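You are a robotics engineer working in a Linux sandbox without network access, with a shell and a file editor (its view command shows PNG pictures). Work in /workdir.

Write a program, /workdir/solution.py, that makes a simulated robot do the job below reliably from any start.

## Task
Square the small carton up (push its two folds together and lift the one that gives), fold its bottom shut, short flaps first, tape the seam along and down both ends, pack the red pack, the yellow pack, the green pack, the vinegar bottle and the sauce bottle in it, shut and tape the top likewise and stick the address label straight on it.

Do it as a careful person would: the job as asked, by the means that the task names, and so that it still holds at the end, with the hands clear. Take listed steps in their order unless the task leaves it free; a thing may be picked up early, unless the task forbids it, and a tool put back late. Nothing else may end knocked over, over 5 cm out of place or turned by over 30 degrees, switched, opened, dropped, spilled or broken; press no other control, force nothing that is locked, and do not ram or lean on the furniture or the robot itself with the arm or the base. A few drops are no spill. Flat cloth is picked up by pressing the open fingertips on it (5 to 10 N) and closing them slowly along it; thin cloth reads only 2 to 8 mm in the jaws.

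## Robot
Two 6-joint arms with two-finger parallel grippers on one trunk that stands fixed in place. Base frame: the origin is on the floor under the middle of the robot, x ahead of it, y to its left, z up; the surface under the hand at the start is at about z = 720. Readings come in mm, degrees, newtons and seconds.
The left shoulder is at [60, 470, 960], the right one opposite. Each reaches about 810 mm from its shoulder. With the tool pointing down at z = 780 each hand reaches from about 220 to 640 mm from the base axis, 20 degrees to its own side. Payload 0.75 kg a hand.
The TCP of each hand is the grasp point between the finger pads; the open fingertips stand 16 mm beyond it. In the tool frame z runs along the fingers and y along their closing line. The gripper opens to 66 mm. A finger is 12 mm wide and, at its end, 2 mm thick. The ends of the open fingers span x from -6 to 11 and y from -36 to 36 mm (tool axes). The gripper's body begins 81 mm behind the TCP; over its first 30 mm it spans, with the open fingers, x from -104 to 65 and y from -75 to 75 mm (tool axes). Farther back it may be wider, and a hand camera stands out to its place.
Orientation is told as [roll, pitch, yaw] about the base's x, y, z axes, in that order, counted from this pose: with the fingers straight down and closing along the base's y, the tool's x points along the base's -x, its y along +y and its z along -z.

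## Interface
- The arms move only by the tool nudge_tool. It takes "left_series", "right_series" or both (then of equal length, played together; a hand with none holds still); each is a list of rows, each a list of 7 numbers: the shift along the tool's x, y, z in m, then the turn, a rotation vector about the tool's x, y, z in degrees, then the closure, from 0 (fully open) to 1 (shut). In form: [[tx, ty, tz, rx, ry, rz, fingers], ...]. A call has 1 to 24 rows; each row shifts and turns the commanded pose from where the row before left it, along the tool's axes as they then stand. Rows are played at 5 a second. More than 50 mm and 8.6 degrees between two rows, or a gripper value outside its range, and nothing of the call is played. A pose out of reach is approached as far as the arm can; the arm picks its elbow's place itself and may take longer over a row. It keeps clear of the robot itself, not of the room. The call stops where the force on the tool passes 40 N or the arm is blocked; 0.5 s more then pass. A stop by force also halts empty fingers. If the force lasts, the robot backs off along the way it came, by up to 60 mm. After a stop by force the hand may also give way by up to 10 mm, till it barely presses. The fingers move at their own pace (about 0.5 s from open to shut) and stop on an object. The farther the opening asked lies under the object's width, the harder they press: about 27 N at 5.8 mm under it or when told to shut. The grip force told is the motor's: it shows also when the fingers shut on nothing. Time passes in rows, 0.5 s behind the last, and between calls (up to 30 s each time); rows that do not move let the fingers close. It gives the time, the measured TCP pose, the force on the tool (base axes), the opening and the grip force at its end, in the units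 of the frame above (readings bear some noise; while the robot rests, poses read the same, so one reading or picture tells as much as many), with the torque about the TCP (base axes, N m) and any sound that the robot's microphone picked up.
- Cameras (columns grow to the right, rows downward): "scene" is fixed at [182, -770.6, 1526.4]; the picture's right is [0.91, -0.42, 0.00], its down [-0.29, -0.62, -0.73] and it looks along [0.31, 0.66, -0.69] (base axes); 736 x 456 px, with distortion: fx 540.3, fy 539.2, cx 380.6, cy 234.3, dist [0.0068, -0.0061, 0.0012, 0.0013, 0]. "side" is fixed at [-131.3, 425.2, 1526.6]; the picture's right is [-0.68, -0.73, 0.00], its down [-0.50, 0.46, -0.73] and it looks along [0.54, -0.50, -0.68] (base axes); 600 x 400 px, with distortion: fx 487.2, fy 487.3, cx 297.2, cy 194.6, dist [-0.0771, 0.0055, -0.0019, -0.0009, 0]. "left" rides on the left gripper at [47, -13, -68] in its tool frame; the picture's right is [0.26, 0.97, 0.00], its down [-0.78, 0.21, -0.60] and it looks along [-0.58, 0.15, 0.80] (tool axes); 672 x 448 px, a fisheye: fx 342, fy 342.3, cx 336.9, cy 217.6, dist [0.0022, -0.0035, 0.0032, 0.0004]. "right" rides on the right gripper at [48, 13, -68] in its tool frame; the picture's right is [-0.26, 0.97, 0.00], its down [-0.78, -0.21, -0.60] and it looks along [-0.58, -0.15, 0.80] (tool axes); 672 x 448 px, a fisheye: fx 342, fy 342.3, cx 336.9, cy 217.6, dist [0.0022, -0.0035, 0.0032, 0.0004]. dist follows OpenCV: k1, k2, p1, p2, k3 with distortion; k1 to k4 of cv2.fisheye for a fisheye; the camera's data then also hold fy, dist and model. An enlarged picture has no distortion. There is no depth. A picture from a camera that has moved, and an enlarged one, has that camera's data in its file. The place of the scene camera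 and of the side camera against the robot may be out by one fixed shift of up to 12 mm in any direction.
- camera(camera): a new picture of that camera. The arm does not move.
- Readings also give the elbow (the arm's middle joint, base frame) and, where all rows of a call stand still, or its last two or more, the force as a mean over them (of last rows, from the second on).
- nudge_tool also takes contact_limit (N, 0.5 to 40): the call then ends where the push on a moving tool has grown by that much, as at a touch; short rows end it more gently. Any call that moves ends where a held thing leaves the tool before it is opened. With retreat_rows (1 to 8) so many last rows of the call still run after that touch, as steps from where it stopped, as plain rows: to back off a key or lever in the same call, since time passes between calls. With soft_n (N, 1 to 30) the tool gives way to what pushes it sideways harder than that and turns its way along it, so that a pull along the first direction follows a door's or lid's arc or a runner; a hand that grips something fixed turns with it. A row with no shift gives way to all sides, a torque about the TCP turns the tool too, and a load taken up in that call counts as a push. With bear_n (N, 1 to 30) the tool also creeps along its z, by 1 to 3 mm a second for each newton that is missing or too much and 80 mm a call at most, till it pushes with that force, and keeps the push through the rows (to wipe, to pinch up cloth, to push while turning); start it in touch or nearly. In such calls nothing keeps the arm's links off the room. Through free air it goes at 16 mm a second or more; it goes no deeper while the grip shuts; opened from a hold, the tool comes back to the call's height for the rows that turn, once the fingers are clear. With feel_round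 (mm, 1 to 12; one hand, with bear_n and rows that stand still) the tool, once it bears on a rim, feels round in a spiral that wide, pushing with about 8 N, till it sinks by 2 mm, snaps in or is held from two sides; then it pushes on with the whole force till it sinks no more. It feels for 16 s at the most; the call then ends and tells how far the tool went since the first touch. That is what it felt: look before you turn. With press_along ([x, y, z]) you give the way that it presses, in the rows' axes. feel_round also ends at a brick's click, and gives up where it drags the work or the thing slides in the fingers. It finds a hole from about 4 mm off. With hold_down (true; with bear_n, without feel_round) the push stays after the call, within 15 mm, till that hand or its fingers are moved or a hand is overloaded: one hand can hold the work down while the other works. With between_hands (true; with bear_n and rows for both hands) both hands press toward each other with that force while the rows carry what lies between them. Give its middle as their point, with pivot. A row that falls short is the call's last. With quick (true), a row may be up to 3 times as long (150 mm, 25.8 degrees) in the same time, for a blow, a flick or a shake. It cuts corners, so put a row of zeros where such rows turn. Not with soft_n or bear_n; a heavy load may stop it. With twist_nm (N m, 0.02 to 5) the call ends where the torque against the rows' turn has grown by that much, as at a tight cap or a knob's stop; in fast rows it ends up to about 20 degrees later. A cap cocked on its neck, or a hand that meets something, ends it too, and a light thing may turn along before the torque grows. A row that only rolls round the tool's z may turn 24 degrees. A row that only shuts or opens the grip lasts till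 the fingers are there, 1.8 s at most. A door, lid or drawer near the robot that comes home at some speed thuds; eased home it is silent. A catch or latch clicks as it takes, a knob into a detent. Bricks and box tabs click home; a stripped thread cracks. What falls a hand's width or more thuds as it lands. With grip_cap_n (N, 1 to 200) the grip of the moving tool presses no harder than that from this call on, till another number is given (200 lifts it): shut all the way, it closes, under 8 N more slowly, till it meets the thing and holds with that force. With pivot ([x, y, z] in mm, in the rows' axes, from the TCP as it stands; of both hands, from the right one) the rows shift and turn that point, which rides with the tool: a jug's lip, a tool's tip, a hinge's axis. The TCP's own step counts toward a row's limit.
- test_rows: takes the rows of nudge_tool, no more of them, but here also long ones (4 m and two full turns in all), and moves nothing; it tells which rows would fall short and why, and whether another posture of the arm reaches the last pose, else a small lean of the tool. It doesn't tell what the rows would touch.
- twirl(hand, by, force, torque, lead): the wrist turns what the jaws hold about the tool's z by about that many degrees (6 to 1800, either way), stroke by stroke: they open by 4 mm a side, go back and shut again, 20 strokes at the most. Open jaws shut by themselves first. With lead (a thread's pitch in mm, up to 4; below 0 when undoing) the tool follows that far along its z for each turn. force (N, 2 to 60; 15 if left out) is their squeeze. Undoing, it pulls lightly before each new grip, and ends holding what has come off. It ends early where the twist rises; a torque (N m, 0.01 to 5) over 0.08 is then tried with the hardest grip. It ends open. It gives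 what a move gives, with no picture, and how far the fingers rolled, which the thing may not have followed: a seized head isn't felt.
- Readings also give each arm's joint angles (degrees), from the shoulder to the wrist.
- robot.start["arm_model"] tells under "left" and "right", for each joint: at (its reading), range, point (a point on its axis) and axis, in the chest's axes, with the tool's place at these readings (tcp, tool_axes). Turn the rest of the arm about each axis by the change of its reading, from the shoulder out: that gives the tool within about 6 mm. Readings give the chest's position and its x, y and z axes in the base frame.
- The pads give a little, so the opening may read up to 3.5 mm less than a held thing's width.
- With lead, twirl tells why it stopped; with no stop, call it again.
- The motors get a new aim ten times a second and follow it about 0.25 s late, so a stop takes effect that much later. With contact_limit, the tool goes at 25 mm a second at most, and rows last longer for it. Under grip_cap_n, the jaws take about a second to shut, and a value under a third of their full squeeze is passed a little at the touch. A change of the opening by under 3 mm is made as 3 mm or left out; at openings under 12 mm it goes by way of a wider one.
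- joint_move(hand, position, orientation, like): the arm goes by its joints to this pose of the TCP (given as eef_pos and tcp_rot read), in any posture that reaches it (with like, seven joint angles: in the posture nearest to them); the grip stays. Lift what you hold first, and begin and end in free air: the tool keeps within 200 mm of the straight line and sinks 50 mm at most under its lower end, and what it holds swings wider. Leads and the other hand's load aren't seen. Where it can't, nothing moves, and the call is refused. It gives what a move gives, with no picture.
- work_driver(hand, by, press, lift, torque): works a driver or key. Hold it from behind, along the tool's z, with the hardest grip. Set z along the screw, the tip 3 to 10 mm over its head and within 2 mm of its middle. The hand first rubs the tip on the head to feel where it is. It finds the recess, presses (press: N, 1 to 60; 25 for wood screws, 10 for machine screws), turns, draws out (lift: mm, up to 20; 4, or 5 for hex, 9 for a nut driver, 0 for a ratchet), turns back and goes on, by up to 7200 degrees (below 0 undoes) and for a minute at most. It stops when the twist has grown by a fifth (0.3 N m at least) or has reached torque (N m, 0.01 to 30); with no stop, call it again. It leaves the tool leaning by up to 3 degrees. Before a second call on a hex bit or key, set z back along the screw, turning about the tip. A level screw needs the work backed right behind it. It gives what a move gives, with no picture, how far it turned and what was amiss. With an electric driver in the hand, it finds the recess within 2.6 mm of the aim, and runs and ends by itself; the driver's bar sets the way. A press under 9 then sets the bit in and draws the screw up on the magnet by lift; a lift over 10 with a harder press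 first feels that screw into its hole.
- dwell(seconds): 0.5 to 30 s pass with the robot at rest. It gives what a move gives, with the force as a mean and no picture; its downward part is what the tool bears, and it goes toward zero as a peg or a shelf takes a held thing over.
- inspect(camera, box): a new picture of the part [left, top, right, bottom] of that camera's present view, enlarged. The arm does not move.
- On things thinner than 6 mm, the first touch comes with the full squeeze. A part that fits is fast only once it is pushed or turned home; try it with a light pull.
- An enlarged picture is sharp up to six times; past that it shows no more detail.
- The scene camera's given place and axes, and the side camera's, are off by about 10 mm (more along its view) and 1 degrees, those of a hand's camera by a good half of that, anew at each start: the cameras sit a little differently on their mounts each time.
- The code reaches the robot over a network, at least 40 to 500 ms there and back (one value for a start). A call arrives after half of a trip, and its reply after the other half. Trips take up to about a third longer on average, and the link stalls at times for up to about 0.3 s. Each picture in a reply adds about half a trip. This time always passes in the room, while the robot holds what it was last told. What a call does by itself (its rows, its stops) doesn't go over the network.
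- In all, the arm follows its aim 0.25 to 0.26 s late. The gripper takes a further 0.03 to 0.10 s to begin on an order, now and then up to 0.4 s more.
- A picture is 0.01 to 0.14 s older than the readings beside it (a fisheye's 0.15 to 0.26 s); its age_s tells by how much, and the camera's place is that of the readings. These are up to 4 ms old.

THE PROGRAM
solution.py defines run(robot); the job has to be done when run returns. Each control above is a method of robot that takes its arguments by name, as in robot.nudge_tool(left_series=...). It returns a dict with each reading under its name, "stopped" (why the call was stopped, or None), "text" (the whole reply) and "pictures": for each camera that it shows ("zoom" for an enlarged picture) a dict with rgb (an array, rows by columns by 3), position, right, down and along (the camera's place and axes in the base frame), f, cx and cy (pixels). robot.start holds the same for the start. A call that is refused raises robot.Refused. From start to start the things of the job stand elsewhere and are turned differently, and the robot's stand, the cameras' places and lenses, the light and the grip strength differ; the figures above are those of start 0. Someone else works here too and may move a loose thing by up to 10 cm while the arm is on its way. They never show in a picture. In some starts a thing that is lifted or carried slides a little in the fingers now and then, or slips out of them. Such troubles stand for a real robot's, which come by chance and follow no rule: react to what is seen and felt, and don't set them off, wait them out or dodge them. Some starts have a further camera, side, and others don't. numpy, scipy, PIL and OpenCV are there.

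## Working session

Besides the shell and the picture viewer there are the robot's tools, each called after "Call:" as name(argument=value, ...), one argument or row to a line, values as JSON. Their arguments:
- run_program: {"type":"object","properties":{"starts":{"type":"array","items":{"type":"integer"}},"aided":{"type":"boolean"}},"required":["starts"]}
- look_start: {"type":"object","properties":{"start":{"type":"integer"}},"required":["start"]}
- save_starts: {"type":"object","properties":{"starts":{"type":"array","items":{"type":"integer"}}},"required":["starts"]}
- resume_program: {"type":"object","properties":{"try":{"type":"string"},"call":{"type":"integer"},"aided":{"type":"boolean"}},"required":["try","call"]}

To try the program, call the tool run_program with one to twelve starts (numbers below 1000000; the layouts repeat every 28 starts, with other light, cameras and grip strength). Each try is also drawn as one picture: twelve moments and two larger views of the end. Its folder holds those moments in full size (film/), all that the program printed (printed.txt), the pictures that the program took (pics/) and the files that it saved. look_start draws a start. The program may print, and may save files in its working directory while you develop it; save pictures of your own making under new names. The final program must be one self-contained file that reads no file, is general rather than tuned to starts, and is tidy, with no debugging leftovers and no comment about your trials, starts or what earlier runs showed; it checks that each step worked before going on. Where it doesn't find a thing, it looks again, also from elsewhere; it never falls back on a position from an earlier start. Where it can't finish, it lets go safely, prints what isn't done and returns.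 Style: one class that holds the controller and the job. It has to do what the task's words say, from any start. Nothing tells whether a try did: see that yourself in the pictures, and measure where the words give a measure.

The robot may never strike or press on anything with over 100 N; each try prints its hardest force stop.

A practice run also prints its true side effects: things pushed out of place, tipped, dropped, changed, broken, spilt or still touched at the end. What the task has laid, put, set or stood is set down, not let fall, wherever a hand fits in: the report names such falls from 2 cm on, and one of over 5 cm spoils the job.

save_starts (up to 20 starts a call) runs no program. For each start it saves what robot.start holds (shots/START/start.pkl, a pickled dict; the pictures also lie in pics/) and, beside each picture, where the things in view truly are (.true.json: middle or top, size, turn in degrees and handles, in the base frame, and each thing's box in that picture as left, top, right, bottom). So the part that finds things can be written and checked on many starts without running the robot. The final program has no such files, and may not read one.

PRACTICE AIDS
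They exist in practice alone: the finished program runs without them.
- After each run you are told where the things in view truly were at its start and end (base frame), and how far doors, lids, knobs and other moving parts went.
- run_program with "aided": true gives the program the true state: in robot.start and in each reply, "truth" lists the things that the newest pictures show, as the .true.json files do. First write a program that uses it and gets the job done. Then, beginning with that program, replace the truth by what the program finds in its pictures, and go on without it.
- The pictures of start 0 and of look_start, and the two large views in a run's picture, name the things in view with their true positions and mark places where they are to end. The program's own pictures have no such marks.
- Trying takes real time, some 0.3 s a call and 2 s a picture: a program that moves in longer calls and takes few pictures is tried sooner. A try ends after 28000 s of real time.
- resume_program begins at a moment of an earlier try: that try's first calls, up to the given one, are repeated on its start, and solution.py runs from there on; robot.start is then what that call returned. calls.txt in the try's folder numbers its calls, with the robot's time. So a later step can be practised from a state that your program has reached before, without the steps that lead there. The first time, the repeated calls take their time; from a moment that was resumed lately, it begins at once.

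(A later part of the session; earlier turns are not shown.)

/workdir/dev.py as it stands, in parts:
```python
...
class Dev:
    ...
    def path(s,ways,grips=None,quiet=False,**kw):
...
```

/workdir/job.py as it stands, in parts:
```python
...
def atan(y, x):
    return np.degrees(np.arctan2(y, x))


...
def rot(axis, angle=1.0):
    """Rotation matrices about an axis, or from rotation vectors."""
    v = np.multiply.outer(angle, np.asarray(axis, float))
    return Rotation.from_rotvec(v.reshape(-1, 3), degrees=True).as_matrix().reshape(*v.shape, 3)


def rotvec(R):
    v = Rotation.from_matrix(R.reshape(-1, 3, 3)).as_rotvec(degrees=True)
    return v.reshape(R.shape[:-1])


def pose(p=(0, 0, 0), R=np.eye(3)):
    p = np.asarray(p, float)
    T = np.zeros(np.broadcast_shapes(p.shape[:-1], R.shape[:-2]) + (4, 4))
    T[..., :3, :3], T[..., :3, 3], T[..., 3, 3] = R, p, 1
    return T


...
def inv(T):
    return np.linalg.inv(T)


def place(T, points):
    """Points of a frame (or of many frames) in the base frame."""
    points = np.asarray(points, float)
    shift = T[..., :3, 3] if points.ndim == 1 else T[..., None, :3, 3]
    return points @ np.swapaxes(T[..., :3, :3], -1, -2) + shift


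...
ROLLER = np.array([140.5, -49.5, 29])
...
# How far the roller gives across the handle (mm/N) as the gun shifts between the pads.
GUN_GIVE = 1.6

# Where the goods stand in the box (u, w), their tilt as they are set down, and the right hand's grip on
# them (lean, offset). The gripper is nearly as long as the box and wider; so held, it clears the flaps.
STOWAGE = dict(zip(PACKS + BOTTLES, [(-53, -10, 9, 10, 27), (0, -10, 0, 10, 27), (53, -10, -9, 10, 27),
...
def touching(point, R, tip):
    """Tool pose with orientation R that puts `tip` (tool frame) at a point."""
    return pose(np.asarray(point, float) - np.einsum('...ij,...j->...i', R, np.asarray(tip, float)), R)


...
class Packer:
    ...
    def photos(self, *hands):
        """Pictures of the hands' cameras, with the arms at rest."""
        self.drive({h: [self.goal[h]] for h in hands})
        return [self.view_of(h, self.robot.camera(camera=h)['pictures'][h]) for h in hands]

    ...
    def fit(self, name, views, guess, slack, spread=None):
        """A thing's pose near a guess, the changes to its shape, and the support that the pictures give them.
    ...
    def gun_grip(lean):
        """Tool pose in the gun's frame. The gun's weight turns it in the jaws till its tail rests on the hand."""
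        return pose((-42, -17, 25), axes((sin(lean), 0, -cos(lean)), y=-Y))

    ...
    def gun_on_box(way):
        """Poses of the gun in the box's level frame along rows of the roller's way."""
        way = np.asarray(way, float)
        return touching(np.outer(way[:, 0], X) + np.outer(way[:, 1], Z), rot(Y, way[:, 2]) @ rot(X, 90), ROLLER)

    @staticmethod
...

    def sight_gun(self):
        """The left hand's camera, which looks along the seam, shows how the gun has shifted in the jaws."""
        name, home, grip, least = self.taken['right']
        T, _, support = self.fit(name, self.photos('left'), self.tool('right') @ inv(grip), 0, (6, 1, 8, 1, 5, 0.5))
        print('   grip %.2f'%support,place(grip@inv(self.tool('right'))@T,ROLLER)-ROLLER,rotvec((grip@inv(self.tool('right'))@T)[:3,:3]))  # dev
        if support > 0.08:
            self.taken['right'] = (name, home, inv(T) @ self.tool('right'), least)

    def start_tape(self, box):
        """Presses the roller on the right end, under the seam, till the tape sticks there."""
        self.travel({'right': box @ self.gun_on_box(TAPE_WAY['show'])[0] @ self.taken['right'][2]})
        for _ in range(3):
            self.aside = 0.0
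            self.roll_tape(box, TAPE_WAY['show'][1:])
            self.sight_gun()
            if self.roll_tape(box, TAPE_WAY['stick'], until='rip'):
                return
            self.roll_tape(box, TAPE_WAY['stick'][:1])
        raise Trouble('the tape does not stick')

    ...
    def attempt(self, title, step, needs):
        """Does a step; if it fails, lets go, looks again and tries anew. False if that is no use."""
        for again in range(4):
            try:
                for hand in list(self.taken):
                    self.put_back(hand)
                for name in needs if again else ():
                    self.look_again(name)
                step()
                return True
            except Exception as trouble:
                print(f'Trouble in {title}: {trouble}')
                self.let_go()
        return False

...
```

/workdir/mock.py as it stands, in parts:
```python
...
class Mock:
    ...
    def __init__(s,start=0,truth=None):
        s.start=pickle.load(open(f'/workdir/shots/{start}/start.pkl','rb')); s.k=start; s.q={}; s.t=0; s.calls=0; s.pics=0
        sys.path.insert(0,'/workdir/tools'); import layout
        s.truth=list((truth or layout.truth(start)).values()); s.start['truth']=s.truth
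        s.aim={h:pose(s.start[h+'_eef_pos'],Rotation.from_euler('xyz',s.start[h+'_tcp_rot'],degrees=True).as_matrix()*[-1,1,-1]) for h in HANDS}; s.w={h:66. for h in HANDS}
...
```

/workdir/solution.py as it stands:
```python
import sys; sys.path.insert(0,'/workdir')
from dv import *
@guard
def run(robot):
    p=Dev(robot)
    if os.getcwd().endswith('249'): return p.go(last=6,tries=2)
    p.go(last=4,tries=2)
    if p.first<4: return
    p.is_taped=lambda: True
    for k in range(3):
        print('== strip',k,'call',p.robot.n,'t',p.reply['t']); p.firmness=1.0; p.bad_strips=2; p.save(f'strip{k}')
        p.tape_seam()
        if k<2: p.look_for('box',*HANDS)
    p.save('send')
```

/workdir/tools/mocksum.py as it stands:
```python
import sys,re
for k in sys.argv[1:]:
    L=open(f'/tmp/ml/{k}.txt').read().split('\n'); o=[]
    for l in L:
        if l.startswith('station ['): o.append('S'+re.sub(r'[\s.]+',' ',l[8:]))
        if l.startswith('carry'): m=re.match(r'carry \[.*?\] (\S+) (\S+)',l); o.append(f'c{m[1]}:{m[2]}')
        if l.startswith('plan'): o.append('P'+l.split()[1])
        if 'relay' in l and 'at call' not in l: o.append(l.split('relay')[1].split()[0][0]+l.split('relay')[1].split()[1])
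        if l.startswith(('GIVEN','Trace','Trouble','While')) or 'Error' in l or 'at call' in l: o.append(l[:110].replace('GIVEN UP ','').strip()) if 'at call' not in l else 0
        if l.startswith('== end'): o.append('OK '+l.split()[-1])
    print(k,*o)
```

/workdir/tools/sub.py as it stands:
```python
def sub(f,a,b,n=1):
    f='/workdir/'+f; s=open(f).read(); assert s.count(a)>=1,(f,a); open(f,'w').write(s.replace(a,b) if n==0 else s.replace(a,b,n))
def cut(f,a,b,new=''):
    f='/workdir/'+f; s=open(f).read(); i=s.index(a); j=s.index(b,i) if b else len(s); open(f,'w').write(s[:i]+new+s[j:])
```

Call:
run_program(
  starts=[256,241,244,254,224,249],
  aided=true,
)

```text
start 256: the program ran to its end; ended at 881 s after 516 calls; force stops 0; side effects: none; picture: runs/116_start256/film.png
truly, at the start (base frame, mm): small carton middle [386.0, -14.0, 722.0], turned -86.0 degrees; red pack middle [443.0, 307.0, 782.0], turned -105.0 degrees; small carton inside top [324.0, -18.0, 798.0], turned -86.0 degrees; yellow pack middle [516.0, 291.0, 782.0], turned -102.0 degrees; green pack middle [590.0, 275.0, 782.0], turned -99.0 degrees; vinegar bottle middle [452.0, 207.0, 772.0], turned -102.0 degrees; sauce bottle middle [540.0, 189.0, 772.0], turned -102.0 degrees; address label middle [433.0, -372.0, 795.0], turned -75.0 degrees; small carton back bottom flap middle [289.0, -170.0, 731.0], turned to 0.0 degrees (shut 90.0, open 0.0); small carton back wall middle [396.0, -163.0, 731.0], turned to 178.0 degrees (shut 90.0, open 0.0); small carton front bottom flap middle [280.0, -20.0, 722.0], turned to 0.0 degrees (shut 90.0, open 0.0); small carton left bottom flap middle [282.0, 15.0, 728.0], turned to 0.0 degrees (shut 90.0, open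 0.0); small carton left wall middle [384.0, 21.0, 728.0], turned to 2.0 degrees (shut 90.0, open 0.0); small carton back top flap middle [502.0, -157.0, 731.0], turned to 0.0 degrees (shut 90.0, open 0.0); small carton front top flap middle [492.0, -7.0, 722.0], turned to 0.0 degrees (shut 90.0, open 0.0); small carton left top flap middle [486.0, 28.0, 728.0], turned to 0.0 degrees (shut 90.0, open 0.0)
truly, at the end (base frame, mm): small carton middle [287.0, -164.0, 864.0], turned -42.0 degrees; red pack middle [443.0, 307.0, 782.0], turned -105.0 degrees; small carton inside top [338.0, -106.0, 926.0], turned -42.0 degrees; yellow pack middle [516.0, 291.0, 782.0], turned -102.0 degrees; green pack middle [590.0, 275.0, 782.0], turned -99.0 degrees; vinegar bottle middle [452.0, 207.0, 772.0], turned -102.0 degrees; sauce bottle middle [540.0, 189.0, 772.0], turned -102.0 degrees; address label middle [433.0, -372.0, 795.0], turned -75.0 degrees; red tape gun middle [505.0, -523.0, 749.0], turned 9.0 degrees; label feeder middle [458.0, -365.0, 757.0], turned -75.0 degrees; small carton right top flap middle [422.0, -181.0, 762.0], turned to 0.0 degrees (shut 90.0, open 0.0); small carton right wall middle [423.0, -181.0, 864.0], turned to 89.5 degrees (shut 90.0, open 0.0); carton leaflet middle [745.0, -272.0, 853.0], turned -83.0 degrees; small carton right bottom flap middle [394.0, -155.0, 928.0], turned to 90.0 degrees (shut 90.0, open 0.0); small carton front top flap middle [288.0, -163.0, 758.0], turned to 2.0 degrees (shut 90.0, open 0.0); sampler tray middle [508.0, 252.0, 727.0], turned -102.0 degrees
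truly, parts that move: small carton back bottom flap turns from 90 (shut) to 0 (open) degrees: 0 at the start, 0 to 90.3 on the way, 90.3 at the end; small carton back wall turns from 90 (shut) to 0 (open) degrees: 178 at the start, 45 to 178 on the way, 90.5 at the end; small carton front bottom flap turns from 90 (shut) to 0 (open) degrees: 0 at the start, 0 to 90.3 on the way, 90.3 at the end; small carton left bottom flap turns from 90 (shut) to 0 (open) degrees: 0 at the start, 0 to 106 on the way, 90 at the end; small carton left wall turns from 90 (shut) to 0 (open) degrees: 2 at the start, 2 to 135 on the way, 89.5 at the end; small carton back top flap turns from 90 (shut) to 0 (open) degrees: 0 at the start, -2 to 1.8 on the way, 0.2 at the end; small carton front top flap turns from 90 (shut) to 0 (open) degrees: 0 at the start, 0 to 5.2 on the way, 2 at the end; small carton left top flap turns from 90 (shut) to 0 (open) degrees: 0 at the start, 0 to 0 on the way, 0 at the end

start 241: the program ran to its end; ended at 800 s after 524 calls; force stops 0; side effects: none; picture: runs/116_start241/film.png
truly, at the start (base frame, mm): small carton middle [420.0, 18.0, 722.0], turned -77.0 degrees; red pack middle [547.0, 380.0, 782.0], turned 129.0 degrees; small carton inside top [359.0, 4.0, 798.0], turned -77.0 degrees; yellow pack middle [491.0, 330.0, 782.0], turned 132.0 degrees; green pack middle [435.0, 280.0, 782.0], turned 135.0 degrees; vinegar bottle middle [462.0, 431.0, 772.0], turned 132.0 degrees; sauce bottle middle [394.0, 371.0, 772.0], turned 132.0 degrees; address label middle [452.0, -312.0, 795.0], turned -102.0 degrees; small carton left bottom flap middle [312.0, 29.0, 728.0], turned to 0.0 degrees (shut 90.0, open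 0.0); small carton front bottom flap middle [316.0, -6.0, 722.0], turned to 0.0 degrees (shut 90.0, open 0.0); small carton left wall middle [412.0, 52.0, 728.0], turned to 2.0 degrees (shut 90.0, open 0.0); small carton back bottom flap middle [350.0, -152.0, 731.0], turned to 0.0 degrees (shut 90.0, open 0.0); small carton back wall middle [454.0, -128.0, 731.0], turned to 178.0 degrees (shut 90.0, open 0.0); small carton left top flap middle [512.0, 75.0, 728.0], turned to 0.0 degrees (shut 90.0, open 0.0); small carton front top flap middle [523.0, 42.0, 722.0], turned to 0.0 degrees (shut 90.0, open 0.0); small carton back top flap middle [557.0, -104.0, 731.0], turned to 0.0 degrees (shut 90.0, open 0.0)
truly, at the end (base frame, mm): small carton middle [327.0, -150.0, 864.0], turned -41.0 degrees; red pack middle [547.0, 380.0, 782.0], turned 129.0 degrees; small carton inside top [378.0, -93.0, 926.0], turned -41.0 degrees; yellow pack middle [491.0, 330.0, 782.0], turned 132.0 degrees; green pack middle [435.0, 280.0, 782.0], turned 135.0 degrees; vinegar bottle middle [462.0, 431.0, 772.0], turned 132.0 degrees; sauce bottle middle [394.0, 371.0, 772.0], turned 132.0 degrees; address label middle [452.0, -312.0, 795.0], turned -102.0 degrees; red tape gun middle [557.0, -485.0, 749.0], turned 13.0 degrees; label feeder middle [477.0, -317.0, 757.0], turned -102.0 degrees; small carton right top flap middle [463.0, -167.0, 762.0], turned to -0.0 degrees (shut 90.0, open 0.0); carton leaflet middle [795.0, -222.0, 853.0], turned -83.0 degrees; sampler tray middle [465.0, 360.0, 727.0], turned 132.0 degrees; small carton front top flap middle [328.0, -149.0, 758.0], turned to 2.2 degrees (shut 90.0, open 0.0); small carton left bottom flap middle [323.0, -45.0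, 928.0], turned to 90.0 degrees (shut 90.0, open 0.0); small carton left wall middle [295.0, -19.0, 864.0], turned to 89.2 degrees (shut 90.0, open 0.0)
truly, parts that move: small carton left bottom flap turns from 90 (shut) to 0 (open) degrees: 0 at the start, 0 to 100.6 on the way, 90 at the end; small carton front bottom flap turns from 90 (shut) to 0 (open) degrees: 0 at the start, 0 to 90.3 on the way, 90.3 at the end; small carton left wall turns from 90 (shut) to 0 (open) degrees: 2 at the start, 2 to 135 on the way, 89.2 at the end; small carton back bottom flap turns from 90 (shut) to 0 (open) degrees: 0 at the start, 0 to 90.4 on the way, 90.3 at the end; small carton back wall turns from 90 (shut) to 0 (open) degrees: 178 at the start, 45 to 178 on the way, 90.8 at the end; small carton left top flap turns from 90 (shut) to 0 (open) degrees: 0 at the start, 0 to 0 on the way, 0 at the end; small carton front top flap turns from 90 (shut) to 0 (open) degrees: 0 at the start, 0 to 2.2 on the way, 2.2 at the end; small carton back top flap turns from 90 (shut) to 0 (open) degrees: 0 at the start, -2.1 to 3 on the way, -0.1 at the end

start 244: the program ran to its end; ended at 846 s after 507 calls; force stops 0; side effects: none; picture: runs/116_start244/film.png
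truly, at the start (base frame, mm): small carton middle [446.0, -42.0, 722.0], turned -101.0 degrees; red pack middle [467.0, 227.0, 782.0], turned -5.0 degrees; small carton inside top [385.0, -30.0, 798.0], turned -101.0 degrees; yellow pack middle [470.0, 302.0, 782.0], turned -2.0 degrees; green pack middle [472.0, 377.0, 782.0], turned 1.0 degrees; vinegar bottle middle [563.0, 254.0, 772.0], turned -2.0 degrees; sauce bottle middle [566.0, 344.0, 772.0], turned -2.0 degrees; address label middle [385.0, -375.0, 795.0], turned -88.0 degrees; small carton front bottom flap middle [341.0, -22.0, 722.0], turned to 0.0 degrees (shut 90.0, open 0.0); small carton left bottom flap middle [352.0, 12.0, 728.0], turned to 0.0 degrees (shut 90.0, open 0.0); small carton back bottom flap middle [312.0, -169.0, 731.0], turned to 0.0 degrees (shut 90.0, open 0.0); small carton left wall middle [452.0, -8.0, 728.0], turned to 2.0 degrees (shut 90.0, open 0.0); small carton back wall middle [417.0, -189.0, 731.0], turned to 178.0 degrees (shut 90.0, open 0.0); small carton left top flap middle [553.0, -27.0, 728.0], turned to 0.0 degrees (shut 90.0, open 0.0); small carton front top flap middle [550.0, -62.0, 722.0], turned to 0.0 degrees (shut 90.0, open 0.0); small carton back top flap middle [521.0, -210.0, 731.0], turned to 0.0 degrees (shut 90.0, open 0.0)
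truly, at the end (base frame, mm): small carton middle [284.0, -163.0, 864.0], turned -42.0 degrees; red pack middle [467.0, 227.0, 782.0], turned -5.0 degrees; small carton inside top [335.0, -106.0, 926.0], turned -42.0 degrees; yellow pack middle [470.0, 302.0, 782.0], turned -2.0 degrees; green pack middle [472.0, 377.0, 782.0], turned 1.0 degrees; vinegar bottle middle [563.0, 254.0, 772.0], turned -2.0 degrees; sauce bottle middle [566.0, 344.0, 772.0], turned -2.0 degrees; address label middle [385.0, -375.0, 795.0], turned -88.0 degrees; red tape gun middle [518.0, -510.0, 749.0], turned 12.0 degrees; label feeder middle [411.0, -374.0, 757.0], turned -88.0 degrees; small carton right top flap middle [420.0, -182.0, 762.0], turned to -0.0 degrees (shut 90.0, open 0.0); small carton right wall middle [420.0, -181.0, 864.0], turned to 88.5 degrees (shut 90.0, open 0.0); carton leaflet middle [745.0, -272.0, 853.0], turned -83.0 degrees; small carton right bottom flap middle [392.0, -155.0, 928.0], turned to 90.0 degrees (shut 90.0, open 0.0); sampler tray middle [510.0, 301.0, 727.0], turned -2.0 degrees; small carton front top flap middle [285.0, -162.0, 758.0], turned to 2.2 degrees (shut 90.0, open 0.0)
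truly, parts that move: small carton front bottom flap turns from 90 (shut) to 0 (open) degrees: 0 at the start, 0 to 90.3 on the way, 90.3 at the end; small carton left bottom flap turns from 90 (shut) to 0 (open) degrees: 0 at the start, 0 to 102 on the way, 90 at the end; small carton back bottom flap turns from 90 (shut) to 0 (open) degrees: 0 at the start, 0 to 90.3 on the way, 90.3 at the end; small carton left wall turns from 90 (shut) to 0 (open) degrees: 2 at the start, 2 to 135 on the way, 88.5 at the end; small carton back wall turns from 90 (shut) to 0 (open) degrees: 178 at the start, 45 to 178 on the way, 91.5 at the end; small carton left top flap turns from 90 (shut) to 0 (open) degrees: 0 at the start, 0 to 0 on the way, 0 at the end; small carton front top flap turns from 90 (shut) to 0 (open) degrees: 0 at the start, 0 to 2.2 on the way, 2.2 at the end; small carton back top flap turns from 90 (shut) to 0 (open) degrees: 0 at the start, -1.6 to 3.1 on the way, -0.3 at the end

start 254: the program ran to its end; ended at 697 s after 460 calls; force stops 0; side effects: none; picture: runs/116_start254/film.png
truly, at the start (base frame, mm): small carton middle [447.0, -24.0, 722.0], turned -80.0 degrees; red pack middle [625.0, 317.0, 782.0], turned 148.0 degrees; small carton inside top [386.0, -35.0, 798.0], turned -80.0 degrees; yellow pack middle [589.0, 252.0, 782.0], turned 151.0 degrees; green pack middle [553.0, 186.0, 782.0], turned 154.0 degrees; vinegar bottle middle [528.0, 337.0, 772.0], turned 151.0 degrees; sauce bottle middle [484.0, 258.0, 772.0], turned 151.0 degrees; address label middle [553.0, -359.0, 795.0], turned -77.0 degrees; small carton left bottom flap middle [340.0, -8.0, 728.0], turned to 0.0 degrees (shut 90.0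, open 0.0); small carton front bottom flap middle [343.0, -43.0, 722.0], turned to 0.0 degrees (shut 90.0, open 0.0); small carton back bottom flap middle [369.0, -191.0, 731.0], turned to 0.0 degrees (shut 90.0, open 0.0); small carton left wall middle [441.0, 10.0, 728.0], turned to 2.0 degrees (shut 90.0, open 0.0); small carton back wall middle [473.0, -172.0, 731.0], turned to 178.0 degrees (shut 90.0, open 0.0); small carton right bottom flap middle [379.0, -224.0, 724.0], turned to -0.0 degrees (shut 90.0, open 0.0); small carton right wall middle [480.0, -207.0, 724.0], turned to 2.0 degrees (shut 90.0, open 0.0); small carton left top flap middle [542.0, 28.0, 728.0], turned to 0.0 degrees (shut 90.0, open 0.0)
truly, at the end (base frame, mm): small carton middle [337.0, -147.0, 864.0], turned -39.0 degrees; red pack middle [625.0, 317.0, 782.0], turned 148.0 degrees; small carton inside top [386.0, -87.0, 926.0], turned -39.0 degrees; yellow pack middle [589.0, 252.0, 782.0], turned 151.0 degrees; green pack middle [553.0, 186.0, 782.0], turned 154.0 degrees; vinegar bottle middle [528.0, 337.0, 772.0], turned 151.0 degrees; sauce bottle middle [484.0, 258.0, 772.0], turned 151.0 degrees; address label middle [553.0, -359.0, 795.0], turned -77.0 degrees; red tape gun middle [538.0, -575.0, 749.0], turned 26.0 degrees; label feeder middle [579.0, -353.0, 757.0], turned -77.0 degrees; carton leaflet middle [799.0, -275.0, 853.0], turned -85.0 degrees; small carton right wall middle [472.0, -159.0, 864.0], turned to 89.7 degrees (shut 90.0, open 0.0); small carton right top flap middle [472.0, -159.0, 762.0], turned to 0.0 degrees (shut 90.0, open 0.0); small carton left bottom flap middle [329.0, -41.0, 928.0], turned to 90.0 degrees (shut 90.0, open 0.0); small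 carton left wall middle [300.0, -16.0, 864.0], turned to 89.7 degrees (shut 90.0, open 0.0); small carton right bottom flap middle [443.0, -134.0, 928.0], turned to 90.0 degrees (shut 90.0, open 0.0)
truly, parts that move: small carton left bottom flap turns from 90 (shut) to 0 (open) degrees: 0 at the start, 0 to 98.7 on the way, 90 at the end; small carton front bottom flap turns from 90 (shut) to 0 (open) degrees: 0 at the start, -2.9 to 90.3 on the way, 90.3 at the end; small carton back bottom flap turns from 90 (shut) to 0 (open) degrees: 0 at the start, -2 to 90.4 on the way, 90.3 at the end; small carton left wall turns from 90 (shut) to 0 (open) degrees: 2 at the start, 2 to 135 on the way, 89.7 at the end; small carton back wall turns from 90 (shut) to 0 (open) degrees: 178 at the start, 45 to 178 on the way, 90.3 at the end; small carton right bottom flap turns from 90 (shut) to 0 (open) degrees: -0 at the start, -0 to 99.4 on the way, 90 at the end; small carton right wall turns from 90 (shut) to 0 (open) degrees: 2 at the start, 2 to 135 on the way, 89.7 at the end; small carton left top flap turns from 90 (shut) to 0 (open) degrees: 0 at the start, 0 to 0 on the way, 0 at the end

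start 224: the program ran to its end; ended at 895 s after 544 calls; force stops 0; side effects: none; picture: runs/116_start224/film.png
truly, at the start (base frame, mm): small carton middle [460.0, -76.0, 722.0], turned -87.0 degrees; red pack middle [355.0, 174.0, 782.0], turned -14.0 degrees; small carton inside top [398.0, -80.0, 798.0], turned -87.0 degrees; yellow pack middle [370.0, 247.0, 782.0], turned -11.0 degrees; green pack middle [384.0, 321.0, 782.0], turned -8.0 degrees; vinegar bottle middle [454.0, 185.0, 772.0], turned -11.0 degrees; sauce bottle middle [472.0, 274.0, 772.0], turned -11.0 degrees; address label middle [460.0, -409.0, 795.0], turned -84.0 degrees; small carton left bottom flap middle [356.0, -47.0, 728.0], turned to 0.0 degrees (shut 90.0, open 0.0); small carton front bottom flap middle [354.0, -82.0, 722.0], turned to 0.0 degrees (shut 90.0, open 0.0); sampler tray middle [409.0, 240.0, 727.0], turned -11.0 degrees; small carton back bottom flap middle [363.0, -232.0, 731.0], turned to 0.0 degrees (shut 90.0, open 0.0); small carton left wall middle [458.0, -41.0, 728.0], turned to 2.0 degrees (shut 90.0, open 0.0); small carton right bottom flap middle [369.0, -267.0, 724.0], turned to -0.0 degrees (shut 90.0, open 0.0); small carton back wall middle [469.0, -226.0, 731.0], turned to 178.0 degrees (shut 90.0, open 0.0); small carton left top flap middle [560.0, -35.0, 728.0], turned to 0.0 degrees (shut 90.0, open 0.0)
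truly, at the end (base frame, mm): small carton middle [314.0, -160.0, 864.0], turned -43.0 degrees; red pack middle [355.0, 174.0, 782.0], turned -14.0 degrees; small carton inside top [366.0, -103.0, 926.0], turned -43.0 degrees; yellow pack middle [370.0, 247.0, 782.0], turned -11.0 degrees; green pack middle [384.0, 321.0, 782.0], turned -8.0 degrees; vinegar bottle middle [454.0, 185.0, 772.0], turned -11.0 degrees; sauce bottle middle [472.0, 274.0, 772.0], turned -11.0 degrees; address label middle [460.0, -409.0, 795.0], turned -84.0 degrees; red tape gun middle [563.0, -566.0, 749.0], turned 10.0 degrees; label feeder middle [486.0, -406.0, 757.0], turned -84.0 degrees; carton leaflet middle [795.0, -322.0, 853.0], turned -83.0 degrees; sampler tray middle [409.0, 240.0, 727.0], turned -11.0 degrees; small carton right top flap middle [449.0, -179.0, 762.0], turned to 0.0 degrees (shut 90.0, open 0.0); small carton right wall middle [449.0, -179.0, 864.0], turned to 89.7 degrees (shut 90.0, open 0.0); small carton left bottom flap middle [312.0, -54.0, 928.0], turned to 90.0 degrees (shut 90.0, open 0.0)
truly, parts that move: small carton left bottom flap turns from 90 (shut) to 0 (open) degrees: 0 at the start, 0 to 98.5 on the way, 90 at the end; small carton front bottom flap turns from 90 (shut) to 0 (open) degrees: 0 at the start, 0 to 90.3 on the way, 90.3 at the end; small carton back bottom flap turns from 90 (shut) to 0 (open) degrees: 0 at the start, 0 to 90.3 on the way, 90.3 at the end; small carton left wall turns from 90 (shut) to 0 (open) degrees: 2 at the start, 2 to 135 on the way, 89.7 at the end; small carton right bottom flap turns from 90 (shut) to 0 (open) degrees: -0 at the start, -0 to 99.1 on the way, 90 at the end; small carton back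 wall turns from 90 (shut) to 0 (open) degrees: 178 at the start, 45 to 178 on the way, 90.3 at the end; small carton left top flap turns from 90 (shut) to 0 (open) degrees: 0 at the start, 0 to 0 on the way, 0 at the end; bench scale tare button slides from 0 (shut) to 2 (open) mm: -0 at the start, -0 to -0 on the way, -0 at the end

start 249: the program ran to its end; ended at 614 s after 405 calls; force stops 0; side effects: none; picture: runs/116_start249/film.png
truly, at the start (base frame, mm): small carton middle [360.0, 95.0, 722.0], turned -90.0 degrees; red pack middle [502.0, 321.0, 782.0], turned 27.0 degrees; small carton inside top [298.0, 95.0, 798.0], turned -90.0 degrees; yellow pack middle [465.0, 386.0, 782.0], turned 30.0 degrees; green pack middle [428.0, 451.0, 782.0], turned 33.0 degrees; vinegar bottle middle [570.0, 394.0, 772.0], turned 30.0 degrees; sauce bottle middle [526.0, 472.0, 772.0], turned 30.0 degrees; address label middle [440.0, -271.0, 795.0], turned -93.0 degrees; small carton back wall middle [360.0, -54.0, 731.0], turned to 178.0 degrees (shut 90.0, open 0.0); small carton back bottom flap middle [254.0, -54.0, 731.0], turned to 0.0 degrees (shut 90.0, open 0.0); small carton back top flap middle [467.0, -54.0, 731.0], turned to 0.0 degrees (shut 90.0, open 0.0); small carton left wall middle [360.0, 131.0, 728.0], turned to 2.0 degrees (shut 90.0, open 0.0); small carton front bottom flap middle [254.0, 95.0, 722.0], turned to 0.0 degrees (shut 90.0, open 0.0); small carton front top flap middle [467.0, 95.0, 722.0], turned to 0.0 degrees (shut 90.0, open 0.0); small carton left bottom flap middle [258.0, 131.0, 728.0], turned to 0.0 degrees (shut 90.0, open 0.0); small carton left top flap middle [463.0, 131.0, 728.0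], turned to 0.0 degrees (shut 90.0, open 0.0)
truly, at the end (base frame, mm): small carton middle [414.0, 4.0, 790.0], turned -36.0 degrees; red pack middle [502.0, 321.0, 782.0], turned 27.0 degrees; small carton inside top [369.0, -58.0, 728.0], turned -36.0 degrees; yellow pack middle [465.0, 386.0, 782.0], turned 30.0 degrees; green pack middle [428.0, 451.0, 782.0], turned 33.0 degrees; vinegar bottle middle [570.0, 394.0, 772.0], turned 30.0 degrees; sauce bottle middle [526.0, 472.0, 772.0], turned 30.0 degrees; address label middle [440.0, -271.0, 795.0], turned -93.0 degrees; small carton front top flap middle [413.0, 4.0, 896.0], turned to 1.3 degrees (shut 90.0, open 0.0); small carton back top flap middle [324.0, -120.0, 896.0], turned to 0.8 degrees (shut 90.0, open 0.0); small carton right top flap middle [460.0, -124.0, 892.0], turned to -0.0 degrees (shut 90.0, open 0.0); small carton left top flap middle [278.0, 7.0, 892.0], turned to 0.0 degrees (shut 90.0, open 0.0); small carton back wall middle [324.0, -121.0, 790.0], turned to 90.1 degrees (shut 90.0, open 0.0); small carton right wall middle [460.0, -124.0, 790.0], turned to 89.9 degrees (shut 90.0, open 0.0); small carton left wall middle [278.0, 7.0, 790.0], turned to 89.9 degrees (shut 90.0, open 0.0); label feeder middle [466.0, -272.0, 757.0], turned -93.0 degrees
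truly, parts that move: small carton back wall turns from 90 (shut) to 0 (open) degrees: 178 at the start, 45 to 178 on the way, 90.1 at the end; small carton back bottom flap turns from 90 (shut) to 0 (open) degrees: 0 at the start, 0 to 90.3 on the way, 90.1 at the end; small carton back top flap turns from 90 (shut) to 0 (open) degrees: 0 at the start, -0.2 to 2.2 on the way, 0.8 at the end; small carton left wall turns from 90 (shut) to 0 (open) degrees: 2 at the start, 2 to 135 on the way, 89.9 at the end; small carton front bottom flap turns from 90 (shut) to 0 (open) degrees: 0 at the start, 0 to 90.3 on the way, 90.1 at the end; small carton front top flap turns from 90 (shut) to 0 (open) degrees: 0 at the start, -0.1 to 1.3 on the way, 1.3 at the end; small carton left bottom flap turns from 90 (shut) to 0 (open) degrees: 0 at the start, 0 to 98.8 on the way, 89.8 at the end; small carton left top flap turns from 90 (shut) to 0 (open) degrees: 0 at the start, 0 to 0 on the way, 0 at the end
```

```bash
cd /workdir; cp /tmp/final_114.py solution.py; grep -E "   grip |silence|Trouble|Error|STOP" runs/116_*/log.txt | cut -c10-110; grep -E "station|carry" runs/116_start249/log.txt | cut -c1-70; python3 tools/mocksum.py $(seq 0 27) | cut -c1-130
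```

```text
start224/log.txt:   grip 0.27 [-0.1 -0.2  8.1] [ 0.1 -2.8  0. ]
start224/log.txt:silence 41 0
start224/log.txt:   grip 0.27 [ 3.4 -0.3  3.7] [ 0.1  0.  -0. ]
start224/log.txt:silence 59 0
start224/log.txt:   grip 0.27 [ 1.7 -0.4 -1.7] [ 0.1  1.  -0. ]
start224/log.txt:silence 41 0
start241/log.txt:   grip 0.26 [-3.4 -0.3  8.9] [ 0.1 -3.6 -0. ]
start241/log.txt:silence 60 0
start241/log.txt:   grip 0.25 [-1.8 -0.4  8.1] [ 0.2 -3.3  0. ]
start241/log.txt:silence 41 0
start241/log.txt:   grip 0.25 [-2.5 -0.3  3.1] [ 0.1 -2.6 -0. ]
start241/log.txt:silence 60 0
start244/log.txt:   grip 0.21 [-0.5 -0.   9.4] [ 0.  -2.9  0. ]
start244/log.txt:silence 41 0
start244/log.txt:   grip 0.23 [-0.9  0.1  9.5] [-0.  -3.7  0. ]
start244/log.txt:silence 41 0
start244/log.txt:   grip 0.23 [-1.1 -0.1  7.8] [ 0.1 -3.4  0. ]
start244/log.txt:silence 41 0
start249/log.txt:   grip 0.29 [ 6.8  0.3 -6.3] [-0.1  2.  -0. ]
start249/log.txt:silence 61 0
start254/log.txt:   grip 0.23 [-3.8  0.1  2. ] [-0.1  0.  -0. ]
start254/log.txt:silence 41 0
start254/log.txt:   grip 0.23 [-5.5  0.1 -0.4] [-0.1  0.2  0. ]
start254/log.txt:silence 41 0
start254/log.txt:   STOP 460 stopped in row 4 (right hand): the held thing left the tool; the command
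start254/log.txt:    raise Trouble(f"a move ended early ({self.reply['stopped']})")
start254/log.txt:job.Trouble: a move ended early (stopped in row 4 (right hand): the held thing left 
start256/log.txt:   grip 0.23 [0.9 0.3 3.4] [-0.2 -0.3  0. ]
start256/log.txt:silence 43 0
start256/log.txt:   grip 0.24 [-4.1  0.  11.4] [-0.  -4.1  0. ]
start256/log.txt:silence 42 0
start256/log.txt:   grip 0.26 [-3.4  0.3 12.2] [-0.1 -3.9  0.1]
start256/log.txt:silence 42 0
station [340. -70. -36.] 21
carry [379.7 -59.2 -80. ] -90 29/24 {'left': (65, 30.0, -60.0, -1), 'r
carry [340. -70. -36.] 0 21/16 {'left': (65, -15.0, -15.0, -1), 'right
station [370. -55. -36.] 6
carry [415.1 -64.7 -80. ] -90 13/11 {'left': (65, 45.0, -45.0, -1), 'r
carry [370. -55. -36.] -90 6/20 {'left': (58, 45.0, -45.0, -1), 'right
0 P23 P23 S[ 370 -100 -41 ] 22 c-90:26/21 S[ 385 -160 -41 ] 14 c-90:14/24 c-90:25/31 l16 OK 12
1 P20 P20 S[ 340 -100 -41 ] 26 c-90:26/21 c0:33/29 S[355 -85 -41 ] 7 c-90:16/18 c-90:7/41 l7 r18 OK 17
2 P24 P24 S[385 -85 -41 ] 20 c-90:33/30 S[ 385 -145 -41 ] 15 c-90:23/35 c-90:15/36 l12 OK 9
3 P21 P21 S[ 340 -100 -41 ] 20 c-90:20/15 c0:32/29 S[ 370 -145 -41 ] 18 c-90:23/21 c-90:18/50 l25 OK 12
4 P20 P20 S[ 340 -100 -41 ] 9 c-90:9/9 c0:31/29 S[ 370 -130 -41 ] 14 c-90:23/21 c-90:14/45 l22 OK 12
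5 P8 P8 S[ 340 -100 -41 ] 25 c-90:21/16 S[ 370 -130 -41 ] 18 c-90:20/21 c-90:18/38 l25 OK 14
6 P21 P21 S[385 -85 -41 ] 20 c-90:33/57 S[ 385 -160 -41 ] 16 c-90:16/35 c-90:18/36 l14 OK 12
7 P21 P21 S[ 340 -100 -41 ] 15 c-90:15/11 c0:32/29 S[ 370 -130 -41 ] 17 c-90:17/21 c-90:18/41 l25 OK 12
8 P3 P3 S[ 340 -145 -45 ] 14 c-90:10/10 S[ 340 -175 -45 ] 4 c-90:6/15 c-90:4/28 l22 OK 26
9 P28 P28 S[ 355 -100 -41 ] 20 c-90:20/15 c0:34/33 S[ 385 -100 -36 ] 8 c-90:16/15 c-90:8/22 l15 OK 21
10 P20 P20 S[ 340 -100 -41 ] 18 c-90:18/13 c0:31/29 S[ 370 -130 -41 ] 12 c-90:13/11 c-90:12/27 l18 OK 15
11 P16 P16 S[385 -85 -41 ] 20 c-90:31/48 S[ 400 -145 -41 ] 16 c-90:16/38 c-90:19/30 l12 OK 12
12 P21 P21 S[ 340 -100 -41 ] 20 c-90:20/15 c0:31/29 S[ 370 -145 -41 ] 15 c-90:16/22 c-90:15/49 l20 OK 12
13 P24 S[ 340 -100 -41 ] 31 c-90:31/29 S[355 -85 -41 ] 7 c-90:16/18 c-90:7/30 l8 r20 OK 16
14 P25 P25 S[ 340 -100 -41 ] 19 c-90:19/14 c0:33/29 S[355 -85 -41 ] 7 c-90:23/18 c-90:7/41 l7 r18 OK 18
15 P20 P20 S[ 340 -100 -41 ] 21 c-90:21/16 c0:31/29 S[ 370 -145 -41 ] 18 c-90:23/21 c-90:18/43 l23 OK 13
16 P21 P21 S[ 415 -100 -45 ] 4 c-90:12/26 S[ 430 -145 -41 ] 10 c90:26/59 c90:10/56 l8 r20 OK 14
17 P22 P22 S[385 -85 -41 ] 18 c-90:14/11 S[ 385 -100 -41 ] 21 c-90:26/21 c-90:21/16 l8 r16 OK 12
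18 P23 P23 S[ 370 -100 -41 ] 21 c-90:25/42 S[ 385 -160 -41 ] 16 c-90:16/24 c-90:24/31 l16 OK 10
19 P23 P23 S[ 340 -100 -41 ] 20 c-90:20/15 c0:31/29 S[ 370 -130 -41 ] 14 c-90:16/21 c-90:14/25 l25 OK 14
20 P18 P18 S[ 340 -100 -41 ] 30 c-90:26/27 S[ 370 -145 -41 ] 16 c-90:16/21 c-90:18/33 l25 OK 14
21 P25 P25 S[ 370 -100 -41 ] 19 c-90:15/11 S[ 370 -175 -41 ] 12 c-90:14/36 c-90:12/39 l23 OK 11
22 P23 P23 S[ 370 -100 -41 ] 24 c-90:24/21 c0:37/38 S[ 370 -175 -41 ] 12 c-90:16/36 c-90:12/39 l18 OK 17
23 P17 P17 S[ 370 -100 -41 ] 24 c-90:31/32 S[ 385 -160 -41 ] 17 c-90:19/25 c-90:17/29 l14 OK 14
24 P19 P19 S[ 340 -100 -41 ] 27 c-90:27/22 c0:33/29 S[ 385 -115 -41 ] 18 c-90:18/13 c-90:22/28 l16 OK 15
25 P28 S[340 -70 -36 ] 20 c-90:27/22 c0:20/15 S[415 -70 -41 ] 10 c90:13/10 c90:10/13 l15 OK 21
26 P23 S[ 340 -100 -41 ] 16 c-90:12/10 S[ 370 -145 -41 ] 12 c-90:14/21 c-90:12/47 l20 OK 11
27 P20 P20 S[ 415 -115 -41 ] 8 c-90:40/40 c0:16/57 S[ 430 -130 -41 ] 8 c90:14/60 c90:8/42 l7 r20 OK 16
```

```bash
cd /workdir; cat > /tmp/lat.py <<'E'
import re,glob,numpy as np
num=lambda s:[float(x) for x in re.findall(r'-?\d+\.?\d*',s)]
want=[(152,100),(124,12),(124,56),(94,83),(67,83),(40,83),(5,83),(-30,83),(-62,83),(-102,83),(-124,52),(-124,6)]
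print(' '*8,*[f'{str(w):>11}'.replace(' ','') .rjust(11) for w in want])
for f in sorted(glob.glob('runs/116_*/log.txt')):
    L=open(f).read().split('\n'); row={}
    for a,b in zip(L,L[1:]):
        m=re.match(r'\s+\d+ \[([^\]]*)\] (-?\d+) roller \[([^\]]*)\]',a)
        if m and 'TRUE' in b:
            w=tuple(int(x) for x in m.group(1).split()[:2]); n=num(b); c,h,t=np.array(n[:3]),np.array(n[3:6]),np.array(n[6:9])
            r=c[1]+(c[1]-h[1])*140/92; lean=np.degrees(np.arcsin((c[1]-h[1])/np.linalg.norm(c-h)))
            if w in want and w not in row: row[w]=f"{r:3.0f}/{lean:2.0f}/{n[9]:2.0f}{'r' if 'rip' in a else ' '}".rjust(11)
        if a.startswith('silence'): print(f[14:17].ljust(8),*[row.get(w,' '*11) for w in want]); row={}
E
python3 /tmp/lat.py; grep -n " G " runs/116_start254/log.txt | tail -12 | cut -c1-200
```

```text
           (152,100)    (124,12)    (124,56)     (94,83)     (67,83)     (40,83)      (5,83)    (-30,83)    (-62,83)   (-102,83)   (-124,52)    (-124,6)
224        -4/-3/87     4/-0/90r    7/ 1/93r   12/ 3/93    11/ 3/93r   14/ 2/92r   13/ 2/92r   11/ 2/91r   10/ 1/91r    9/ 1/91r   10/ 1/89    10/ 1/90r
224         6/ 0/90     8/-0/90r    8/-0/90r    7/ 0/90     8/ 0/90r    9/-0/90r    9/-0/90r    7/-1/90r    6/-0/90r    5/-1/91r    4/-1/89     5/-0/89r
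224         9/ 1/91     6/-0/90r    7/-0/90r    5/-0/90     7/-0/90r    8/-0/90r   10/ 0/90r    7/-1/90r    7/-0/90r    1/-1/91r    6/ 0/89     6/ 1/89r
241        -4/-3/87     6/ 1/91r    6/ 1/93r    9/ 2/93     8/ 2/92r    7/ 2/92r    9/ 1/92r   13/ 2/91r   10/ 1/91r   10/ 2/92r   10/ 2/90r    8/ 1/90r
241        -1/-3/87     9/ 1/91r   13/ 3/94r   12/ 3/93    15/ 3/93r   13/ 3/93r   14/ 3/93r   13/ 2/92r   11/ 2/92r   13/ 2/92r   14/ 3/91    17/ 4/91r
241         5/-2/88     6/ 0/91r    9/ 1/92r    8/ 1/91    10/ 2/91r   11/ 2/91r   10/ 1/91r    6/ 0/91r    8/ 1/90r    8/ 1/91r   10/ 2/89     9/ 2/89r
244        -3/-3/87     7/ 0/91r   11/ 2/93r   13/ 3/93    15/ 3/93r   16/ 3/93r   15/ 2/92r   12/ 1/91r   14/ 2/91r   12/ 1/92r   10/ 1/90    10/ 1/91r
244        -3/-4/86     5/-0/91r   12/ 1/93r   11/ 2/92    13/ 2/92r   16/ 2/92r   14/ 2/92r   12/ 2/91r   10/ 1/91r    8/ 1/92r    8/ 1/90     8/ 1/90r
244        -0/-3/87     6/-0/91r   12/ 1/92r    8/ 2/92    11/ 2/92r   15/ 2/92r   13/ 2/92r   14/ 2/91r   11/ 1/91r    9/ 1/91r   11/ 2/90    11/ 2/90r
249        15/ 2/92     7/ 0/90r    4/-1/90r    0/-1/90     2/-1/89r    6/-0/90r    5/-0/90r    1/-0/90r    2/-0/90r   -0/-1/91r    2/ 0/90     2/ 0/90r
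254         7/ 0/90     9/ 1/91r    8/ 1/91r    6/ 1/91     9/ 1/91r    8/ 1/90r   11/ 1/91r    9/ 0/91r    9/ 0/90r    7/ 0/91r    6/ 1/90     4/ 0/90r
254        13/ 0/90     9/-0/91r   12/ 1/91r   10/ 1/91    11/ 1/91r   11/ 1/91r   12/ 1/91r    9/ 1/90r    8/ 1/90r    5/ 0/91r   10/ 2/89     9/ 1/89r
256         5/-0/90     7/ 0/90r    8/ 0/90r    3/-0/90     5/-1/90r    5/-1/90r    8/ 0/90r    6/ 0/90r    3/-0/90r    4/-0/90r    1/-1/90     2/-1/90r
256        -3/-4/85     9/-0/90r   14/ 1/91r   11/ 2/91    11/ 1/91r   15/ 1/91r   11/ 1/91r    7/ 0/90r    7/ 1/90r    6/ 1/91r    1/-0/90     1/-0/91r
256        -3/-4/85     7/-1/90r   11/ 1/91r   12/ 1/91    11/ 1/91r   14/ 1/90r    9/ 1/90r   11/ 1/90r    9/ 1/90r    6/ 1/91r    1/-1/90     0/-1/90r
197:      G 363  tool [ 498.6 -570.5  745.4] w 66.0 g 0.0 F [-3.  0.  3.] gun in tool [ 36.  -22.3  34.5] [543.0, -539.0, 749.0] 12.0 0 [720.0, 778.0]
198:      G 364  tool [ 500.2 -571.2  746.2] w 21.8 g 33.2 F [-2.  0.  3.] gun in tool [ 34.1 -22.5  33.8] [543.0, -540.0, 749.0] 13.0 0 [720.0, 778.0]
200:      G 365  tool [ 496.6 -567.8  782.4] w 21.8 g 32.8 F [ 3. -2. -8.] gun in tool [ 33.3 -22.7  34.4] [539.0, -536.0, 784.0] 13.0 1 [753.0, 815.0]
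201:      G 366  tool [ 498.2 -568.8  842.2] w 21.8 g 33.3 F [ 2. -0. -7.] gun in tool [ 33.6 -22.7  34.7] [541.0, -537.0, 844.0] 13.0 1 [813.0, 875.0]
271:      G 452  tool [ 497.1 -570.   815.3] w 65.7 g 0.1 F [-0. -1.  2.] gun in tool [ -8.5 -20.2  89.8] [553.0, -538.0, 749.0] 12.0 0 [720.0, 778.0]
272:      G 453  tool [ 496.2 -570.7  814.1] w 65.7 g 0.0 F [-2.  1.  1.] gun in tool [ -6.4 -21.   89.7] [553.0, -538.0, 749.0] 12.0 0 [720.0, 778.0]
273:      G 454  tool [ 499.2 -571.5  816.3] w 65.7 g 0.1 F [-1.  1.  0.] gun in tool [-10.4 -22.5  89.1] [553.0, -538.0, 749.0] 12.0 0 [720.0, 778.0]
274:      G 455  tool [ 499.3 -570.9  815.9] w 65.7 g 0.1 F [-1.  2.  2.] gun in tool [-10.5 -21.6  88.7] [553.0, -538.0, 749.0] 12.0 0 [720.0, 778.0]
276:      G 457  tool [ 507.1 -568.6  745.2] w 65.7 g 0.1 F [-2.  1.  1.] gun in tool [ 36.8 -21.6  35.2] [553.0, -538.0, 749.0] 12.0 0 [720.0, 778.0]
277:      G 458  tool [ 508.3 -568.2  745.2] w 21.8 g 33.4 F [-3. -1.  2.] gun in tool [ 36.  -22.5  34.5] [553.0, -537.0, 749.0] 11.0 0 [720.0, 778.0]
279:      G 459  tool [ 505.5 -565.3  782. ] w 21.8 g 33.0 F [ 3. -2. -9.] gun in tool [ 35.5 -22.   35. ] [550.0, -534.0, 785.0] 12.0 1 [754.0, 816.0]
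281:      G 460  tool [ 507.9 -565.3  848.8] w 0.0 g 25.6 F [-1.  0.  0.] gun in tool [-56.2  16.1  86.8] [538.0, -575.0, 749.0] 26.0 0 [720.0, 778.0]
```

```bash
cd /workdir; cat > /tmp/ed.py <<'E'
import sys; sys.path.insert(0,'/workdir/tools')
from sub import *
sub('src/b_const.py',"""GUN_GIVE = 1.6
""","""GUN_GIVE = 1.6
# How far the roller keeps to the left of its way (mm).
GUN_CREEP = 4.5
""")
sub('src/m_tape.py',"""        return touching(np.outer(way[:, 0], X) + np.outer(way[:, 1], Z), rot(Y, way[:, 2]) @ rot(X, 90), ROLLER)
""","""        return touching(way[:, :2] @ [X, Z] - GUN_CREEP * Y, rot(Y, way[:, 2]) @ rot(X, 90), ROLLER)
""")
cut('src/m_tape.py','    def sight_gun(self):',"    def start_tape(",'''    def sight_gun(self):
        """The left hand's camera, which looks along the seam, shows how the gun has shifted in the jaws.

        A gun whose tail does not yet rest on the hand turns about half way there once the roller is pressed on.
        """
        name, home, grip, least = self.taken['right']
        T, _, support = self.fit(name, self.photos('left'), self.tool('right') @ inv(grip), 0, (6, 1, 8, 1, 5, 0.5))
        print('   grip %.2f'%support,place(grip@inv(self.tool('right'))@T,ROLLER)-ROLLER,rotvec((grip@inv(self.tool('right'))@T)[:3,:3]))  # dev
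        if support > 0.08:
            grip = inv(T) @ self.tool('right')
            left_to_turn = max(52 - atan(grip[0, 2], -grip[2, 2]), 0)
            self.taken['right'] = (name, home, pose(grip[:3, 3], rot(Y, -left_to_turn / 2) @ grip[:3, :3]), least)

''')
sub('src/m_job.py',"for again in range(4):","for again in range(6):")
E
python3 /tmp/ed.py; python3 build.py; python3 - <<'E'
from job import *
np.set_printoptions(precision=2,suppress=True)
P=Packer
lean=lambda g: atan(g[0,2],-g[2,2])
g=P.gun_grip(48.5); print('lean',lean(g), 'after', lean(pose(g[:3,3], rot(Y,-3.5/2)@g[:3,:3])))
# fit numbers that a gun gripped at 48.5 gives (logged strong-grip cases: z about +10, ry about -3.5)
n=P.gun_grip(52); D=n@inv(g); print('fit',place(D,ROLLER)-ROLLER,rotvec(D[:3,:3]))
G=P.gun_on_box([(67,83,81)])[0]; print('roller aimed at',place(G,ROLLER))
for used in (48.5,50.25):
    tool=G@P.gun_grip(used)
    print('grip taken as',used,[ (true,place(tool@inv(P.gun_grip(true)),ROLLER)[1].round(1)) for true in (48.5,50.25,52)])
E
grep -n "^YAWS" -A3 src/*.py; grep -n "range(" src/m_job.py
```

```text
lean 48.5 after 50.25
fit [-0.58  0.   11.13] [ 0.  -3.5  0. ]
roller aimed at [67.  -4.5 83. ]
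grip taken as 48.5 [(48.5, np.float64(-4.5)), (50.25, np.float64(1.1)), (52, np.float64(6.6))]
grip taken as 50.25 [(48.5, np.float64(-10.1)), (50.25, np.float64(-4.5)), (52, np.float64(1.1))]
src/e_models.py:36:YAWS = {**dict.fromkeys(PACKS + ('tray',), np.arange(0, 180, 5)), **dict.fromkeys(BOTTLES, [0]),
src/e_models.py-37-        **dict.fromkeys(('gun', 'label'), np.arange(-180, 180, 5)),
src/e_models.py-38-        'flat carton': np.arange(-140, -39, 3), 'card': np.arange(-24, 31, 3)}
src/e_models.py-39-ALIKE_AT = {**dict.fromkeys(PACKS + ('tray',), 180), **dict.fromkeys(BOTTLES, 1)}
42:        for again in range(6):
```

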